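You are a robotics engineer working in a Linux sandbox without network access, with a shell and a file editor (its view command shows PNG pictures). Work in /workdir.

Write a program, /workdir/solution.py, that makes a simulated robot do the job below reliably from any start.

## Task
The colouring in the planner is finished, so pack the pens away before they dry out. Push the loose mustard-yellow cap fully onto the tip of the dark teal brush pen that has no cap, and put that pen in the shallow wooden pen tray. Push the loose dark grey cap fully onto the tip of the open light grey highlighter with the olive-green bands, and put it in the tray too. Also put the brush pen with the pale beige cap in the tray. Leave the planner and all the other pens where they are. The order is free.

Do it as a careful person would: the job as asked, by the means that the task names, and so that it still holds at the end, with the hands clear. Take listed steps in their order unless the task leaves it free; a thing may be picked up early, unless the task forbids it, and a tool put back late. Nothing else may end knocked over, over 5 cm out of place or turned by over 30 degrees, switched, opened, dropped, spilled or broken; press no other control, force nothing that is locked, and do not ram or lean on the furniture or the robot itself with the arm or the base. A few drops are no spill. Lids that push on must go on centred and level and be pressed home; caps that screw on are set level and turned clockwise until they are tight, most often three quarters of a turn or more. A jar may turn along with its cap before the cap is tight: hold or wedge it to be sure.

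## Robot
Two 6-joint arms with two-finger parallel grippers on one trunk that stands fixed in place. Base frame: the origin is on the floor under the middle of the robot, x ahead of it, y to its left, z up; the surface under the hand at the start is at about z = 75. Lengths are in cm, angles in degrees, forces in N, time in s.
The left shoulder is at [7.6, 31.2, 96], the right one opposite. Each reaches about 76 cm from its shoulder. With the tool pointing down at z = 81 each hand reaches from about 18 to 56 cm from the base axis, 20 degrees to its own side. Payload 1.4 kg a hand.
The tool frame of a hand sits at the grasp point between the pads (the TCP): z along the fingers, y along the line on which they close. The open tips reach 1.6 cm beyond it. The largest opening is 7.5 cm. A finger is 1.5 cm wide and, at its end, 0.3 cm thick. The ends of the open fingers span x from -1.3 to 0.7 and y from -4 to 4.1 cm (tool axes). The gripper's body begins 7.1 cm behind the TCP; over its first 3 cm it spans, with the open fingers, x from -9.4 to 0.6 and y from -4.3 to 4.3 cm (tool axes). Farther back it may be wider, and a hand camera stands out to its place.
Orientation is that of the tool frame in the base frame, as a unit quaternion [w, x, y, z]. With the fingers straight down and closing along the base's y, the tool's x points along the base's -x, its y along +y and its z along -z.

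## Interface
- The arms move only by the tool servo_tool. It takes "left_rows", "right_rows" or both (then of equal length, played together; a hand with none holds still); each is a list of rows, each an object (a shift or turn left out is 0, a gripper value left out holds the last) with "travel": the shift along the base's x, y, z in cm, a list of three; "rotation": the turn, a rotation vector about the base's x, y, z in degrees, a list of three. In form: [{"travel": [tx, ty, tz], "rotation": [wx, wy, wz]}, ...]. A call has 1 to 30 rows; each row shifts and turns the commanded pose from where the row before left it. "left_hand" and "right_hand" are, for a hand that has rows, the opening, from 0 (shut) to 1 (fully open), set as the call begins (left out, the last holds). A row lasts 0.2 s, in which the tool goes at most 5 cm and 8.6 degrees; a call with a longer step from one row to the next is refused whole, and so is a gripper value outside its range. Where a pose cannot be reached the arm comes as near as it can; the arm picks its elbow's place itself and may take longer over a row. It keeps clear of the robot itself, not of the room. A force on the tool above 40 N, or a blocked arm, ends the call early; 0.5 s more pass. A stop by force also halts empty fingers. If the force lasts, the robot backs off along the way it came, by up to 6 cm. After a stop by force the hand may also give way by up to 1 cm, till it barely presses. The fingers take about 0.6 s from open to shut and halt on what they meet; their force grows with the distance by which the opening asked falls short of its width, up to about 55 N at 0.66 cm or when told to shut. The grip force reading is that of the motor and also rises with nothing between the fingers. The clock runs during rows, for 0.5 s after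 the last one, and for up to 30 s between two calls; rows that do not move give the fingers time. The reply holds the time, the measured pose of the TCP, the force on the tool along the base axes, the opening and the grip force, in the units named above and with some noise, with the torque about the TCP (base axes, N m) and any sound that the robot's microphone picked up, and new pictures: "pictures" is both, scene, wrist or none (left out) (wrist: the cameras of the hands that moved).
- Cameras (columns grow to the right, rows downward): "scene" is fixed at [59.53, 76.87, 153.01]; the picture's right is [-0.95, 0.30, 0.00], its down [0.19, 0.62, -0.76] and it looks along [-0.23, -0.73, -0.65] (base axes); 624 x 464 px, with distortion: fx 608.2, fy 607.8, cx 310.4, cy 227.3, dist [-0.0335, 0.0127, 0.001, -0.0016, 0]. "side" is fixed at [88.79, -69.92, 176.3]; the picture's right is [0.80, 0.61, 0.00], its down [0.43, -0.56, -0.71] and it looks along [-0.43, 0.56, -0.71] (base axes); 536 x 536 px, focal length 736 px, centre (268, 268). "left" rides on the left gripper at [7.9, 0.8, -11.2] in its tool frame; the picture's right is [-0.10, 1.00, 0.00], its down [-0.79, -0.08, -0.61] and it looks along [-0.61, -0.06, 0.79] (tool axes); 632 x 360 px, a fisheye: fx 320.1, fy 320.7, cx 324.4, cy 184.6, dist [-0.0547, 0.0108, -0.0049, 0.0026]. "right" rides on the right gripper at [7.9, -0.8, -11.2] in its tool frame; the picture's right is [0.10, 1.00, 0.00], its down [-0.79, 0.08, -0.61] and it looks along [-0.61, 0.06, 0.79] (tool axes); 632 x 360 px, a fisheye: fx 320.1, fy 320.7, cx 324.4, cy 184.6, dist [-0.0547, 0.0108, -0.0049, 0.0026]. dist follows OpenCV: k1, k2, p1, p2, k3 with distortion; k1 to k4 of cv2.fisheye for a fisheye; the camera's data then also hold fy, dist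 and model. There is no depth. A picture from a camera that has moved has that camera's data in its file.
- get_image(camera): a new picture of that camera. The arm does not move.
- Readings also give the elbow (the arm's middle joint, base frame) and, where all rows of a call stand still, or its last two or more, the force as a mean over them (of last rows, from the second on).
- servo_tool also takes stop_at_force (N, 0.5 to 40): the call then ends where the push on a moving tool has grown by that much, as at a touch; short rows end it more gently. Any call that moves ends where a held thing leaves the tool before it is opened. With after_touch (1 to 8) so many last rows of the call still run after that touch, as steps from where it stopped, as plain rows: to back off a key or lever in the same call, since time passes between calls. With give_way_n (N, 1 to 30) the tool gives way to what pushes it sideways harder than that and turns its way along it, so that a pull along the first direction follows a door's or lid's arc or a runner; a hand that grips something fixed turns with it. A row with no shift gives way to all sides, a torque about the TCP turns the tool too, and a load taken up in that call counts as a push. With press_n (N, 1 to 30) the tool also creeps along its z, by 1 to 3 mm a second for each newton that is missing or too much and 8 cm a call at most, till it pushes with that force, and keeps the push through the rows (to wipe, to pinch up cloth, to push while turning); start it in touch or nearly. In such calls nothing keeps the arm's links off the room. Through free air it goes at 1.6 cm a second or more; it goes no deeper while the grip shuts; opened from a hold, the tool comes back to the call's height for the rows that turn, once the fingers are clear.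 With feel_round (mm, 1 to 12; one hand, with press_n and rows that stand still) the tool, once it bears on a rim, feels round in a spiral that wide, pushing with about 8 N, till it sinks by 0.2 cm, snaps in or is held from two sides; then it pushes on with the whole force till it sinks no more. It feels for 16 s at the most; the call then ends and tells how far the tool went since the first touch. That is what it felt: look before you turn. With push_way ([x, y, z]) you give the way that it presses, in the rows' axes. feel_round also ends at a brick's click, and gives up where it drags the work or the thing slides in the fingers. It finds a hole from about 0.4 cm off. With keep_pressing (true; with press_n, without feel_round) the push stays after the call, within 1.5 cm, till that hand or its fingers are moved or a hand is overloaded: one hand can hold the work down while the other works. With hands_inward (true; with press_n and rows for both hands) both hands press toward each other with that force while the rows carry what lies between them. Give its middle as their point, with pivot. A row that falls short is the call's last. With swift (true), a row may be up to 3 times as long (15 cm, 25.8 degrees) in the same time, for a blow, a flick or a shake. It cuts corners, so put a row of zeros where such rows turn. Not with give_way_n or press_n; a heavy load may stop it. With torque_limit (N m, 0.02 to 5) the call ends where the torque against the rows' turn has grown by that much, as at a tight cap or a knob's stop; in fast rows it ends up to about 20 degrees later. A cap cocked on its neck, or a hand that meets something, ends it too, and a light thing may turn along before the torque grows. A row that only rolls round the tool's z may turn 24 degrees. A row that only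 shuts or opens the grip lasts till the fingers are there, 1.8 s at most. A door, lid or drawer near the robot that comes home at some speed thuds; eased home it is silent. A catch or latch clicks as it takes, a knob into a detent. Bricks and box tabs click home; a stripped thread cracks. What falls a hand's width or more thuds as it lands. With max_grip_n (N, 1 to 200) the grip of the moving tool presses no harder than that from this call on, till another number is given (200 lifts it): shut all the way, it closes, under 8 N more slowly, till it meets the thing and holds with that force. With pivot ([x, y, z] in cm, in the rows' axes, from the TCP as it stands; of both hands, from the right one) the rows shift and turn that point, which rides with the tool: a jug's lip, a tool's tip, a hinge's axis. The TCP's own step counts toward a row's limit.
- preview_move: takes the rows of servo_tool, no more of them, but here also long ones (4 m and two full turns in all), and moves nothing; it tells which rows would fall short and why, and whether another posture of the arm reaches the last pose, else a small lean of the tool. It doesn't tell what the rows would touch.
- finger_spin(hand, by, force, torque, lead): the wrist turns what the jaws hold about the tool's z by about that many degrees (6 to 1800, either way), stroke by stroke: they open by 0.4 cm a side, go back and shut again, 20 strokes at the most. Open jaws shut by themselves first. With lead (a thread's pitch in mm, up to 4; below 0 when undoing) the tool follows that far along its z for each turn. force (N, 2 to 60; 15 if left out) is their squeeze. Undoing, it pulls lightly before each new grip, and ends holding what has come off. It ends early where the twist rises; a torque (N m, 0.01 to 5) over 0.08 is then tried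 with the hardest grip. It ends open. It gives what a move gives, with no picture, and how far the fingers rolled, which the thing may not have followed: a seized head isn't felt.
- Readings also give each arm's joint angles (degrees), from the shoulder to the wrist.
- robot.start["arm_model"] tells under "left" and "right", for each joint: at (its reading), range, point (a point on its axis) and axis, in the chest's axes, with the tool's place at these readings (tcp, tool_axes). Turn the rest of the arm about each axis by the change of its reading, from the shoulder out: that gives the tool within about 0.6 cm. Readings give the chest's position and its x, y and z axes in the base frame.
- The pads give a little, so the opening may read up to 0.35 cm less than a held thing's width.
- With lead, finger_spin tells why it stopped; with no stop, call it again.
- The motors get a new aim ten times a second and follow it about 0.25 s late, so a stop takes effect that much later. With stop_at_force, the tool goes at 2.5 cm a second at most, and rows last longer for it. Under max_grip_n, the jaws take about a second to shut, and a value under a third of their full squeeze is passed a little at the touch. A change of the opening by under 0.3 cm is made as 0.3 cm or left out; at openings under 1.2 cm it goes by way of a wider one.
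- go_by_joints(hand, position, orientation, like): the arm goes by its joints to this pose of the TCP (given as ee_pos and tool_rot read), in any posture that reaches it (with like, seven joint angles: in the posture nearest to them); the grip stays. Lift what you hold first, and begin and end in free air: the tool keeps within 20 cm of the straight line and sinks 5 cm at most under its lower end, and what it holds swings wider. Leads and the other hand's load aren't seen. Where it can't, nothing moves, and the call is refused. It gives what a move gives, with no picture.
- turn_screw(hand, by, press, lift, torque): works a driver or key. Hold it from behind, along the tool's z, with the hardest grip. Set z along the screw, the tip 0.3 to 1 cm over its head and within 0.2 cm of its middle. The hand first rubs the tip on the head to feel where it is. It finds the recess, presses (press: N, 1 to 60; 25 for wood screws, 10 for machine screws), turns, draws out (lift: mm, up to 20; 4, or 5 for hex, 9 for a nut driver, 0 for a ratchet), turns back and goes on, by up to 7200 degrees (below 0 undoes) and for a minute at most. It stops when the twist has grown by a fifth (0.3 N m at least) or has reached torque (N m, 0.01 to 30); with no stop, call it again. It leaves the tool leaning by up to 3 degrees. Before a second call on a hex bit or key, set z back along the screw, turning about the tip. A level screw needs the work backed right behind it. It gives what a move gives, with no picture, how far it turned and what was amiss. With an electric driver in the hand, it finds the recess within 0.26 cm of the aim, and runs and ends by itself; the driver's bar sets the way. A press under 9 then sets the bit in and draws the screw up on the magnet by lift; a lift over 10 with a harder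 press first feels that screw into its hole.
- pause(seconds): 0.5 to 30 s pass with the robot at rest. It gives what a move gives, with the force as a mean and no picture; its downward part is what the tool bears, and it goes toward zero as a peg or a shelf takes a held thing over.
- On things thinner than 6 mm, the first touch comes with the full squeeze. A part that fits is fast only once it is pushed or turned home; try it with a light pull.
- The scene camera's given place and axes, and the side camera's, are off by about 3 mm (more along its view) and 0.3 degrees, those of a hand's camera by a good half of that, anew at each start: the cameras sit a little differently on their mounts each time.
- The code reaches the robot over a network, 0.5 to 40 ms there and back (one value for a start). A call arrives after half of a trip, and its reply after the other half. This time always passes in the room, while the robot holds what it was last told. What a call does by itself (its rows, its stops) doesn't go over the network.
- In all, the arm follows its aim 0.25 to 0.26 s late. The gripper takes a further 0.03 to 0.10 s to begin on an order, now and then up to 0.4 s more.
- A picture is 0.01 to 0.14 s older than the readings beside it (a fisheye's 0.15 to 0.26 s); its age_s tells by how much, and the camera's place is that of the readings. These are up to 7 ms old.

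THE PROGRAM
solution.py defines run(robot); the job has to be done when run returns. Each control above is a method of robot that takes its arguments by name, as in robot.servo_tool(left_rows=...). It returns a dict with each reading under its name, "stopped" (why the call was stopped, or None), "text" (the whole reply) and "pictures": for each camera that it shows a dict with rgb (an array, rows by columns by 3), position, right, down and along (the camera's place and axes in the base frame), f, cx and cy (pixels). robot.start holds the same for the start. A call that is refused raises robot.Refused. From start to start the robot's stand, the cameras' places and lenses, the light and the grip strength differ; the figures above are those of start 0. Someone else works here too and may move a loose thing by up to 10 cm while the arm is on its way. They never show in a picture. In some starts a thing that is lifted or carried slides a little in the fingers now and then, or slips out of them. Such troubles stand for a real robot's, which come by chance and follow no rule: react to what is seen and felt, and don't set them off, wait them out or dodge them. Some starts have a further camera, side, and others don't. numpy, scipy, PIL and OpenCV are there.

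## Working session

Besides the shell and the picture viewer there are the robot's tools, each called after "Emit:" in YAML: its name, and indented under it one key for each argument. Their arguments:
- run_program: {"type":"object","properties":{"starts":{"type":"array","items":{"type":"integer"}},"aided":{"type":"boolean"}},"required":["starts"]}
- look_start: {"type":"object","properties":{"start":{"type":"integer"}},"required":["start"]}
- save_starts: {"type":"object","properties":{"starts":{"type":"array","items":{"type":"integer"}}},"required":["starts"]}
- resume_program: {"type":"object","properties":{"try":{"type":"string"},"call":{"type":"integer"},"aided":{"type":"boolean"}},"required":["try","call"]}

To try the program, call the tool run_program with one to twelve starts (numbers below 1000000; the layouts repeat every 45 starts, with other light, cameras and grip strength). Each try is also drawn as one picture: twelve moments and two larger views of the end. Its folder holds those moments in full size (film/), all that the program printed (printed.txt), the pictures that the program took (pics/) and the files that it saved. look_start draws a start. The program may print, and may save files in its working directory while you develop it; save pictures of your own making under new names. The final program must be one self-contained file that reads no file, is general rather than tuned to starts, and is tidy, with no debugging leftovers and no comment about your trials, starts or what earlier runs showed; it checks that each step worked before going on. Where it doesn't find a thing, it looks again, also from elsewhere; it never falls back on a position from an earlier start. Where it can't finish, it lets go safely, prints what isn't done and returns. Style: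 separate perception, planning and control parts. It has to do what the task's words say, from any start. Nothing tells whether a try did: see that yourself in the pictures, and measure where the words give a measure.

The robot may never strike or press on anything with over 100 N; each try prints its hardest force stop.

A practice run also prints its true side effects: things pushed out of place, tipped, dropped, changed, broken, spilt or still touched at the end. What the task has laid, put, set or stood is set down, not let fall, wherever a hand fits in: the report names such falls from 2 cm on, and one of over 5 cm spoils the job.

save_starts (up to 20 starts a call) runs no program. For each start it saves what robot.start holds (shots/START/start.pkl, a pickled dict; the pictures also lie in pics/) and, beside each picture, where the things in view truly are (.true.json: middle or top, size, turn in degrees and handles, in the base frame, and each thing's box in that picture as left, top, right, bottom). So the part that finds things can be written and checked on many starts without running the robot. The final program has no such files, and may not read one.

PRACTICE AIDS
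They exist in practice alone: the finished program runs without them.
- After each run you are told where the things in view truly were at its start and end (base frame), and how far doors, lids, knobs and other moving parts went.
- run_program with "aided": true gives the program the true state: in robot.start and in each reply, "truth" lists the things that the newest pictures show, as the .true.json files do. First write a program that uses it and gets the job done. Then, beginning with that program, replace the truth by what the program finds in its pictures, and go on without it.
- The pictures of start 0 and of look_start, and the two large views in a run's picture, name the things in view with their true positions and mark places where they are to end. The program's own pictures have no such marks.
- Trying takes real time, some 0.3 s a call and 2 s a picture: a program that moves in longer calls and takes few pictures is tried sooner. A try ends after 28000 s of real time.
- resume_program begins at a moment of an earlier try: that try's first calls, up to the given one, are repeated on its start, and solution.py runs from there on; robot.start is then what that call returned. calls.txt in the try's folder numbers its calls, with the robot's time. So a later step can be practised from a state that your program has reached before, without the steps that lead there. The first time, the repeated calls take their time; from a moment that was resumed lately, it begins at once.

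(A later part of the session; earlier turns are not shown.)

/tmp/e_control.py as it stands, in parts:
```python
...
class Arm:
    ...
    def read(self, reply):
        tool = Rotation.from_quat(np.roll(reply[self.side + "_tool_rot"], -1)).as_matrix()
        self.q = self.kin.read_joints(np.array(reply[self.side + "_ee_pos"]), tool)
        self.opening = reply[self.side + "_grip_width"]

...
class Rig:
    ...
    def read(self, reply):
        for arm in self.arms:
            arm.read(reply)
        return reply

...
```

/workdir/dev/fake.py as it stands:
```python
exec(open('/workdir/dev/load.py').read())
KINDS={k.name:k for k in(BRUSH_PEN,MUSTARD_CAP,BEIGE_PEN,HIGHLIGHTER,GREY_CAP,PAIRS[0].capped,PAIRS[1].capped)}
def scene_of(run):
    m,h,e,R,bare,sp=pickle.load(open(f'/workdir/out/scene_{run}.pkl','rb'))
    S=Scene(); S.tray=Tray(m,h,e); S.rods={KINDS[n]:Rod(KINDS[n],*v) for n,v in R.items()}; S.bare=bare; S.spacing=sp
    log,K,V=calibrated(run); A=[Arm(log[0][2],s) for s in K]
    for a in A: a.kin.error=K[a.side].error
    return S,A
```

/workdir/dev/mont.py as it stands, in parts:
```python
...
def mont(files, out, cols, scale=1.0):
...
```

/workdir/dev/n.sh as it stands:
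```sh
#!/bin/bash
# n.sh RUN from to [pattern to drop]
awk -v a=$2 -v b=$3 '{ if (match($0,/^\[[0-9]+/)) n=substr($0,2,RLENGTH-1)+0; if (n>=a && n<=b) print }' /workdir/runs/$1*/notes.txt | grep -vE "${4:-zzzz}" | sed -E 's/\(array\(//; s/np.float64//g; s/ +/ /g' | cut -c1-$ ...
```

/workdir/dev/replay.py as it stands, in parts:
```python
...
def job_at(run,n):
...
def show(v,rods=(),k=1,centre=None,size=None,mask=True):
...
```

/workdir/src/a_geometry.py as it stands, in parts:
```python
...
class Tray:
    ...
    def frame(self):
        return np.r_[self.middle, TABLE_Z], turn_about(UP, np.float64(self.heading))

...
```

View /workdir/out/a.png

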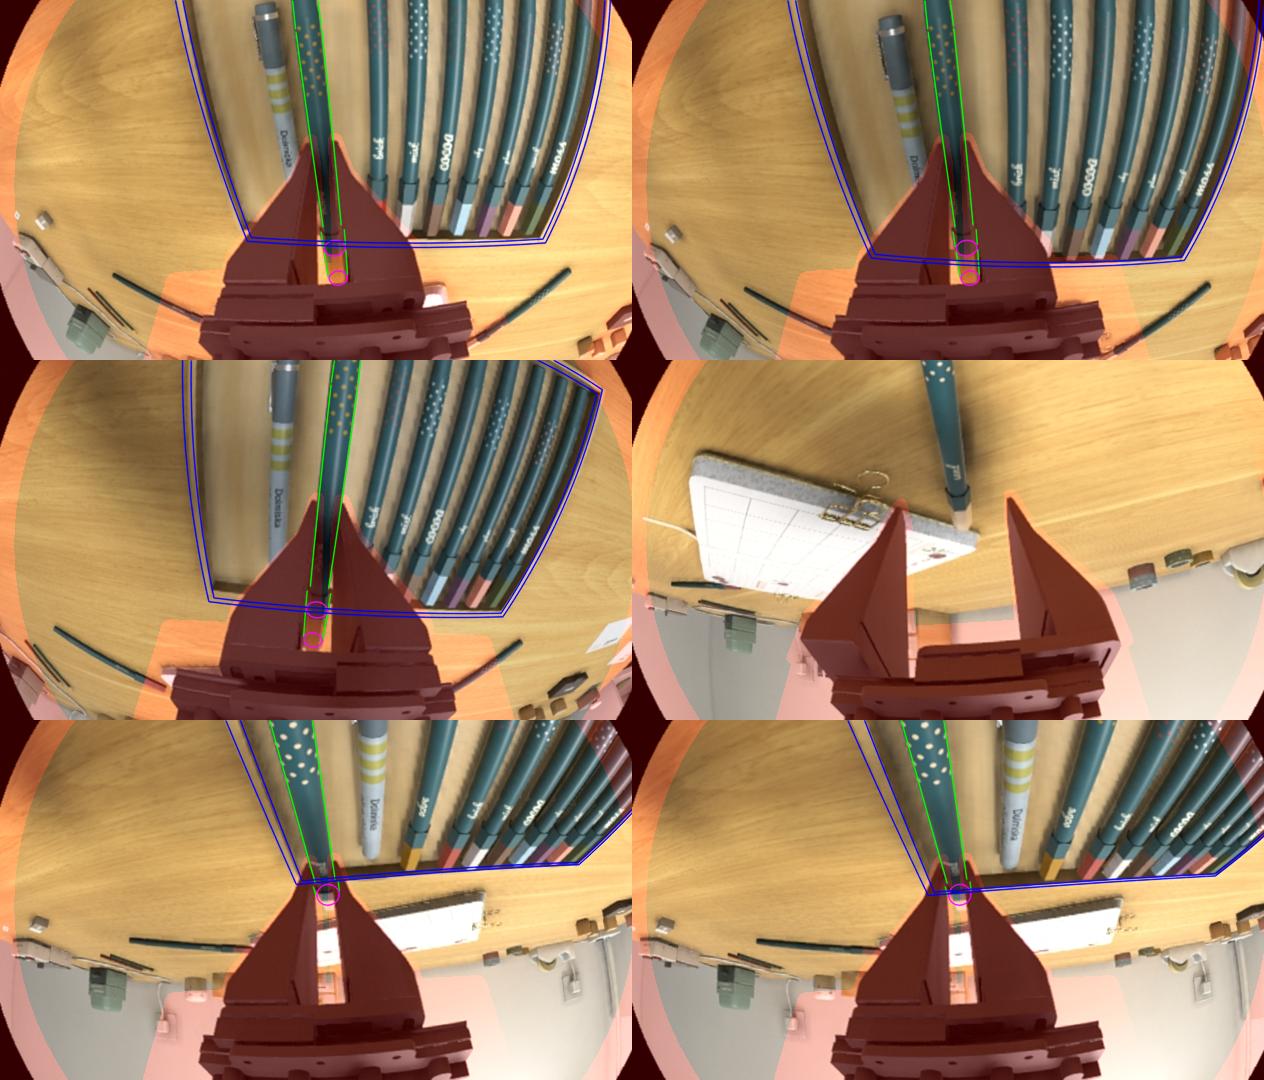

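```bash
cd /workdir; for r in runs/015_start*; do echo $r; grep -E "survey Tray|  rim" $r/notes.txt | sed -E 's/Tray\(middle=array\(//; s/np.float64//g; s/(\.[0-9]{2})[0-9]+/\1/g; s/ +/ /g; s/t[0-9]+\]//; s/plain/p/; s/, edge.*//; s/\[-?[0-9. ]+-?[0-9. ]+\]$//' | tr '\n' ';' | cut -c1-900; echo; done; cat dev/t16.py; cat src/b_camera.py | sed -n 1,110p
```

```text
runs/015_start0
[30  survey [37.9, 0.2]), heading=(-0.04);[42  rim [37.9 0.2] -0.0 p 0.17 ;[45  rim [38. 0.2] -0.0 p 0.16 ;[101  rim [38. 0.2] 0.5 p 0.15 ;[104  rim [38.1 0. ] -0.0 p 0.07 ;[182  survey [38.1, 0. ]), heading=(-0.04);[210  survey [38.1, 0. ]), heading=(-0.04);[240  survey [38.1, 0. ]), heading=(-0.04);[242  survey [38.1, 0. ]), heading=(-0.04);

runs/015_start1
[30  survey [32.77, -4.8 ]), heading=(-0.46);[108  survey [32.77, -4.8 ]), heading=(-0.46);[129  survey [32.77, -4.8 ]), heading=(-0.46);[167  rim [32.87 -4.8 ] 0.0 p 0.18 ;[170  rim [33.07 -4.9 ] 1.0 p 0.17 ;[275  survey [33.07, -4.9 ]), heading=(1.03);[300  survey [33.07, -4.9 ]), heading=(1.03);[322  survey [33.07, -4.9 ]), heading=(1.03);[361  survey [32.65, -4.8 ]), heading=(-0.73);[388  survey [32.76, -4.81]), heading=(-0.18);[414  survey [32.61, -4.8 ]), heading=(-0.40);[440  survey [32.7, -4.7]), heading=(-0.55);[466  survey [32.65, -4.7 ]), heading=(-0.71);[493  survey [32.76, -4.81]), heading=(-0.07);

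runs/015_start2
[30  survey [28. , -0.4]), heading=(-0.43);[105  rim [28.2 -0.3] 0.6 p 0.18 ;[108  rim [28.2 -0.4] 0.6 p 0.17 ;[212  rim [28.3 -0.3] 0.1 p 0.14 ;[215  rim [28.3 -0.3] 0.6 p 0.17 ;[237  rim [28.2 -0.5] 0.1 p 0.18 ;[240  rim [28.2 -0.4] 0.1 p 0.13 ;[277  survey [28.01, -0.4 ]), heading=(0.11);

runs/015_start3
[30  survey [33.11, -0. ]), heading=(0.64);[42  rim [33.11 -0. ] 0.6 p 0.16 ;[45  rim [33.31 0. ] 1.1 p 0.17 ;[103  rim [33.11 0. ] 0.6 p 0.17 ;[106  rim [33.31 0.01] 1.6 p 0.17 ;[202  survey [32.99, 0. ]), heading=(0.43);[241  survey [32.99, 0. ]), heading=(0.43);[259  survey [32.98, 0.01]), heading=(0.58);[287  rim [33.28 -0.19] 0.6 p 0.07 ;[290  rim [33.38 -0.19] 0.6 p 0.07 ;[326  survey [33.03, -0.01]), heading=(0.41);

runs/015_start8
[30  survey [37.92, -0.2 ]), heading=(0.27);[100  survey [37.92, -0.2 ]), heading=(0.27);[133  rim [38.22 -0.3 ] -0.2 p 0.07 ;[136  rim [38.32 -0.3 ] -0.2 p 0.07 ;[246  survey [38.32, -0.3 ]), heading=(-0.22);[301  survey [37.78, -0.09]), heading=(0.24);[318  survey [37.8, -0.1]), heading=(-0.00);[335  survey [37.79, -0.14]), heading=(0.08);[381  survey [37.94, -0.22]), heading=(0.07);[395  rim [38.14 -0.32] 0.1 p 0.07 ;[398  rim [38.24 -0.32] 0.1 p 0.07 ;[433  survey [37.96, -0.19]), heading=(-0.10);

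runs/015_start9
[30  survey [33.16, -4.89]), heading=(-0.04);[104  survey [33.16, -4.89]), heading=(-0.04);[146  rim [33.56 -5.09] 1.0 p 0.13 ;[149  rim [33.66 -4.98] 1.5 p 0.17 ;[226  survey [33.66, -4.98]), heading=(1.45);[229  survey [33.66, -4.98]), heading=(1.45);[290  rim [33.26 -5.19] 0.5 p 0.12 ;[293  rim [33.66 -5.08] 1.5 p 0.12 ;[315  rim [33.16 -4.88] -0.0 p 0.18 ;[318  rim [33.16 -4.98] -0.0 p 0.13 ;[337  rim [33.16 -4.98] -0.5 p 0.17 ;[340  rim [33.06 -4.98] -0.0 p 0.15 ;[360  rim [33.66 -5.08] -0.0 p 0.07 ;[363  rim [33.86 -4.38] -0.0 p 0.00 ;[379  survey [32.97, -4.9 ]), heading=(0.44);[382  rim [33.67 -4.5 ] -0.1 p 0.00 ;[397  survey [33.08, -4.89]), heading=(-0.28);[400  rim [33.68 -4.5 ] -0.3 p 0.00 ;[415  survey [33.01, -4.9 ]), heading=(-0.30);[459  survey [33.14, -4.91]), heading=(-0.00);

exec(open('dev/load.py').read())
ims=[]
for run,sh in(('010_start0',(0,0)),('010_start5',(-5,-5)),('010_start6',(-10,0)),('010_start7',(-5,0))):
    log,K,V=calibrated(run); V=[v for i,v in enumerate(V) if i%11 in(0,1,2,3,4,5,8)]
    t=time.time(); T=TableMap(V); S=Scene(); S.update(T,[BRUSH_PEN,MUSTARD_CAP,BEIGE_PEN,HIGHLIGHTER,GREY_CAP,PAIRS[0].capped,PAIRS[1].capped])
    print(run,round(time.time()-t,1),'tray',S.tray.middle-sh,round(S.tray.heading,2),round(S.tray.edge,2))
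    for k,r in S.rods.items(): print(f'  {k.name:20s}',r.middle-np.r_[sh,0],r.way,round(recognise(r,V)[1],2))
    room=S.room(S.plan.points(75)); im=np.dstack([T.bare*120,np.clip(room*60,0,255),(room<=0)*150]).astype(np.uint8); ims.append(im[::-1,::-1])
    pickle.dump((S.tray.middle,S.tray.heading,S.tray.edge,{k.name:(r.front,r.way) for k,r in S.rods.items()},S.bare,S.spacing),open(f'out/scene_{run}.pkl','wb'))
mont(ims,'out/a.png',2)


# ======================================================================
# Perception: pictures and calibration
# ======================================================================

FINGER_HULLS = (
    np.array([[0.75, 0, 1.6], [-0.7, 0, 1.6], [0.75, 0.25, 1.5], [0.8, 0.65, -1.4], [-2.8, 0, -1.4], [0.8, 0, -1.4]]),
    np.array([[0.8, 0, -1.4], [0.8, 0.65, -1.4], [-2.8, 0, -1.4], [1.0, 2.3, -5.4], [0.9, 2.4, -7.1], [-5.5, 0, -7.1],
              [0.9, 0, -7.1]]),
)
PALM_HULL = np.array([[x, y, z] for x, z in ((0.8, -6.3), (0.8, -10.0)) for y in np.linspace(-4.6, 4.6, 7)])


class View:
    """A hand camera's picture, placed by the calibrated arm.  `tints` holds each pixel's blueness, greenness
    and lightness as logarithms relative to the table's wood; `clear` marks the pixels that show no robot."""

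    def __init__(self, picture, kin, q, opening):
        self.rgb, self.kin, self.q, self.opening = picture["rgb"], kin, q, opening
        self.lens = np.array([[picture["f"], 0, picture["cx"]], [0, picture.get("fy", picture["f"]), picture["cy"]],
                              [0, 0, 1.0]])
        self.dist = np.array(picture["dist"], float)
        tcp, tool, _, _ = kin.chain(q)
        axes = Rotation.from_matrix(np.array([picture["right"], picture["down"], picture["along"]]).T).as_matrix()
        self.mount = tool.T @ (np.array(picture["position"]) - tcp), tool.T @ axes
        self.place()
        rows, columns = np.indices(self.rgb.shape[:2])
        self.clear = (np.hypot(columns - picture["cx"], rows - picture["cy"]) < 0.97 * picture["f"]).astype(np.uint8)
        self.hide_fingers(self.tcp, self.tool, opening, 4)
        self.hide(self.tcp + PALM_HULL @ self.tool.T, 8)

        level = np.log(cv2.GaussianBlur(self.rgb.astype(np.float32), (0, 0), 0.7) + 12)
        tints = np.dstack([level[..., 2] - level[..., 0], level[..., 1] - level[..., 0], level[..., 1]])
        shown = tints[self.clear > 0]
        self.tints = tints - np.median(shown[shown[:, 0] < np.percentile(shown[:, 0], 15) + 0.2], 0)

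    def pose_with(self, error):
        tcp, tool = self.kin.pose(self.q, error)
        return tcp + tool @ (self.mount[0] + error[11:14]), tool @ self.mount[1]

    def place(self):
        self.tcp, self.tool = self.kin.pose(self.q)
        self.eye, self.axes = self.pose_with(self.kin.error)

    def hide(self, points, margin):
        """Mark the outline of these points as showing nothing of the table."""
        hull = cv2.convexHull(np.round(self.project(points)).astype(np.int32))
        cv2.fillConvexPoly(self.clear, hull, 0)
        cv2.polylines(self.clear, [hull], True, 0, 2 * margin)

    def hide_fingers(self, tcp, tool, opening, margin):
        for sign in (-1, 1):
            for hull in FINGER_HULLS:
                self.hide(tcp + ((hull + [0, opening / 2, 0]) * [1, sign, 1]) @ tool.T, margin)

    def hide_balls(self, centres, radii):
        ring = direction(np.arange(0, 360, 30))
        for centre, radius in zip(centres, radii):
            if angle_between(centre - self.eye, self.axes[:, 2]) < 75:
                self.hide(centre + radius * ring @ hand_axes(centre - self.eye)[:, [1, 2, 0]].T, 1)

    def project(self, points):
        local = (points - self.eye) @ self.axes
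        radius = np.hypot(local[..., 0], local[..., 1]) + 1e-9
        angle = np.minimum(np.arctan2(radius, local[..., 2]), 1.5)
        scale = angle * np.polyval(np.r_[self.dist[::-1], 1], angle * angle) / radius
        return local[..., :2] * scale[..., None] * np.diag(self.lens)[:2] + self.lens[:2, 2]

    def sample(self, image, pixels):
        """Values of a picture-sized array at any array of pixel places."""
        count = pixels.size // 2
        places = np.resize(pixels.astype(np.float32), (count // 1024 + 1, 1024, 2))
        values = cv2.remap(image, places, None, cv2.INTER_LINEAR)
        return values.reshape((-1,) + image.shape[2:])[:count].reshape(pixels.shape[:-1] + image.shape[2:])

    def sees(self, pixels):
        return self.sample(self.clear * np.uint8(255), pixels) == 255

    def coarseness(self, points):
        """Roughly the cm that a pixel spans on a level surface at these points."""
        ray = points - self.eye
        return norm(ray) / self.lens[0, 0] * np.sqrt(norm(ray) / np.abs(ray[..., 2]))


class Plan:
    """A raster over the table: rows run along x, columns along y."""

    def __init__(self, step, low=(12.0, -52.0), high=(80.0, 52.0)):
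        self.step, self.low = step, np.array(low)
        self.xy = np.stack(np.meshgrid(*[np.arange(a, b, step) for a, b in zip(low, high)], indexing="ij"), -1)
        self.shape = self.xy.shape[:2]

    def points(self, z):
        return np.dstack([self.xy, np.full(self.shape, z)])

    def lookup(self, raster, points):
        cell = np.clip(np.round((points[..., :2] - self.low) / self.step).astype(int), 0, np.array(self.shape) - 1)
        return raster[cell[..., 0], cell[..., 1]]


PATCH = 14


def grain(view, plan):
    """The view laid onto the table with only its fine texture left, and how coarse it is at each whole patch."""
    points = plan.points(TABLE_Z)
    pixels = view.project(points)
    grey = view.sample(cv2.GaussianBlur(np.log(view.rgb.mean(2, dtype=np.float32) + 10), (0, 0), 0.7), pixels)
    texture = cv2.GaussianBlur(grey, (0, 0), 0.9) - cv2.GaussianBlur(grey, (0, 0), 5)
```

```bash
cd /workdir; W=120 dev/n.sh 015_start8 80 124 "face|load|press" | grep -v "^ " | sed 's/ t[0-9]*\]/]/' | tr '\n' ';'; echo; echo;  W=120 dev/n.sh 015_start9 76 132 "face|load|press" | grep -v "^ " | sed 's/ t[0-9]*\]/]/'| tr '\n' ';'; echo; grep -h TROUBLE runs/015*/notes.txt | sed -E 's/^\[[^]]*\] //' | sort | uniq -c | sort -rn
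```

```text
[80] SIGHT False gap 2.60 miss 0.44 skew 0.4;[81] glide left [ 0.17 0.01 -0.22];[83] glide right [-0.1 0.14 0.21];[84] SIGHT True gap 1.39 miss 0.17 skew 0.6;[87] glide right [-0.01 0.03 -0.01];[88] SIGHT False gap 0.47 miss 0.04 skew 1.1;[89] glide right [-0.02 -0.06 0.04];[90] SIGHT False gap 0.45 miss 0.15 skew 0.2;[93] glide right [-0.02 0.06 0.08];[94] SIGHT False gap 0.44 miss 0.10 skew 2.2;[97] glide right [0.02 0.03 0.07];[98] SIGHT False gap 0.27 miss 0.05 skew 0.3;[98] TROUBLE the grey cap does not line up with its pen;[99] glide right [ 0.03 -0.11 -0.25];[100] glide left [ 0.24 -0.1 0.14];[100] survey Tray(middle=array([37.92, -0.2 ]), heading=(0.27957369422076095), edge=(-2.2000000000000353)) ;[100] MEET left [37. 27. 82.] -75.0 0.26 [-20. -70.];[106] SIGHT False gap 2.80 miss 0.20 skew 0.7;[107] glide left [0.16 0.08 0.19];[108] glide right [ 0.03 -0.1 -0.02];[109] SIGHT True gap 1.36 miss 0.22 skew 2.6;[110] glide right [-0.02 -0.01 -0.04];[111] SIGHT True gap 0.60 miss 0.04 skew 1.5;[114] glide right [ 0.12 -0.13 -0.07];[115] SIGHT True gap -0.60 miss 0.09 skew 0.1;[116] glide right [ 0.09 -0.09 0.1 ];[117] glide right [ 0.04 -0.03 0.07];[117] threaded gap -2.06 miss 0.03 skew 0.3;[123] MSG None snap ['heard: snap'];

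[78] SIGHT False gap 2.69 miss 0.32 skew 2.5;[79] glide left [-0.03 0.03 -0.09];[80] glide right [ 0.19 -0.06 -0.02];[81] SIGHT True gap 1.48 miss 0.17 skew 2.9;[83] glide right [ 0.02 0.01 -0.02];[84] SIGHT True gap 0.80 miss 0.06 skew 2.8;[87] glide right [0.19 0.2 0.49];[88] SIGHT True gap -0.50 miss 0.65 skew 0.6;[91] glide right [0.11 0.23 0.4 ];[92] SIGHT True gap -0.65 miss 0.63 skew 0.7;[95] glide right [0.11 0.21 0.5 ];[96] SIGHT True gap -0.61 miss 0.65 skew 0.5;[99] glide right [0.03 0.31 0.47];[100] SIGHT True gap -0.59 miss 0.62 skew 0.2;[100] TROUBLE the grey cap does not line up with its pen;[101] glide right [-0.65 -0.74 -2.18];[102] glide right [-0.72 -0.81 -1.66];[103] glide left [0.02 0.01 0.11];[104] glide right [-0.88 -0.99 -2.17];[104] survey Tray(middle=array([33.16, -4.89]), heading=(-0.042542987643411134), edge=(-2.300000000000035)) ;[104] MEET left [31. 30. 82.] -45.0 0.26 [-30. -60.];[110] SIGHT False gap 2.35 miss 0.33 skew 4.3;[111] glide left [-0.08 -0.02 0.02];[114] glide right [-0.08 -0.07 -0.42];[115] SIGHT True gap 1.36 miss 0.54 skew 0.8;[118] glide right [ 0.03 -0.05 -0.23];[119] SIGHT True gap 0.87 miss 0.22 skew 0.5;[122] glide right [ 0.01 0.03 -0.13];[123] SIGHT True gap 0.57 miss 0.12 skew 0.0;[126] glide right [-0.02 0.03 0.09];[127] SIGHT True gap -0.66 miss 0.11 skew 0.7;[128] glide right [ 0.01 -0.03 -0.07];[129] glide right [ 0.16 -0.01 0. ];[129] threaded gap -2.00 miss 0.07 skew 0.2;
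     16 TROUBLE the left hand fell short
      6 TROUBLE the mustard cap does not go down
      6 TROUBLE a move was cut short: out of reach
      3 TROUBLE the tray does not show where it was
      3 TROUBLE the grey cap does not line up with its pen
      2 TROUBLE the right hand fell short
      2 TROUBLE the mustard cap does not go over the tip
      2 TROUBLE a move was cut short: stopped in row 4 (left hand): the arm was blocked; the commanded pose is now the measured one
      1 TROUBLE the grey cap does not go over the tip
      1 TROUBLE a move was cut short: stopped in row 5 (left hand): the arm was blocked; the commanded pose is now the measured one
      1 TROUBLE a move was cut short: stopped in row 4 (right hand): the arm was blocked; the commanded pose is now the measured one
      1 TROUBLE a move was cut short: stopped in row 22 (right hand): the held thing left the tool; the commanded pose is now the measured one
      1 TROUBLE a move was cut short: stopped in row 15 (right hand): the held thing left the tool; the commanded pose is now the measured one
```

```bash
cd /workdir; W=170 dev/n.sh 015_start8 88 98 "glide|load" | grep -v "^ "; cat > dev/v5.py <<'E'
exec(open('dev/replay.py').read())
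ims=[]
for spec in sys.argv[1:]:
  run,ns=spec.split(':')
  for n in map(int,ns.split(',')):
    J,V=job_at(run,n); L=[a.load for a in J.rig.arms if a.held]; c=max(L,key=lambda r:r.kind.length).front
    for v in V: ims+=[show(v,[],3.0,c,(210,330),False)]
mont(ims,'out/a.png',6)
E
python dev/v5.py 015_start9:84,88,123 015_start1:90,125 015_start8:94
```

```text
[88 t208] face open highlighter mid [37.23 36. 80.29] hd -89.7 rise 15.1 sup 0.53 [1.8 0. ] moved [0. 0. 0.] [ 0.91 0. -0.41] T [37.3, 36.2, 80.2]), 3.0, 74)
[88 t208] face grey cap mid [37.22 27.82 82.48] hd 89.2 rise -15.5 sup 1.00 [1.6 1.4] moved [-0.03 0. 0.03] [ 0.62 -0. 0.78] T [37.4, 28. , 82.4]), -176.0, 75)
[88 t208] SIGHT False gap 0.47 miss 0.04 skew 1.1
[90 t210] face open highlighter mid [37.24 35.97 80.28] hd -89.8 rise 15.2 sup 0.59 [1.8 0.2] moved [ 0.02 -0. 0.04] [ 0.91 0. -0.41] T [37.3, 36.2, 80.2]), 3.0, 74)
[90 t210] face grey cap mid [37.13 27.83 82.52] hd 90.3 rise -15.3 sup 1.00 [1.6 1.4] moved [ 0.08 -0.01 -0.06] [ 0.62 -0. 0.78] T [37.3, 28. , 82.5]), -175.0, 76)
[90 t210] SIGHT False gap 0.45 miss 0.15 skew 0.2
[94 t216] face open highlighter mid [37.26 36.02 80.28] hd -89.7 rise 15.1 sup 0.56 [1.8 0. ] moved [-0. -0. -0.] [ 0.91 0. -0.41] T [37.3, 36.2, 80.2]), 3.0, 74)
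[94 t216] face grey cap mid [37.27 27.91 82.59] hd 88.1 rise -15.6 sup 1.00 [1.6 1.2] moved [ 0.04 -0. -0.03] [ 0.59 -0. 0.81] T [37.5, 28.2, 82.5]), -176.0, 76)
[94 t216] SIGHT False gap 0.44 miss 0.10 skew 2.2
[98 t222] face open highlighter mid [37.3 36. 80.3] hd -89.8 rise 15.1 sup 0.56 [1.8 0. ] moved [-0. -0.01 -0. ] [ 0.91 0. -0.41] T [37.4, 36.2, 80.2]), 3.0, 74)
[98 t222] face grey cap mid [37.37 28.03 82.48] hd 90.3 rise -14.8 sup 1.00 [1.6 1.2] moved [-0.05 -0.04 0.04] [ 0.59 -0. 0.81] T [37.6, 28.3, 82.4]), -174.0, 77)
[98 t222] SIGHT False gap 0.27 miss 0.05 skew 0.3
[98 t222] TROUBLE the grey cap does not line up with its pen
```

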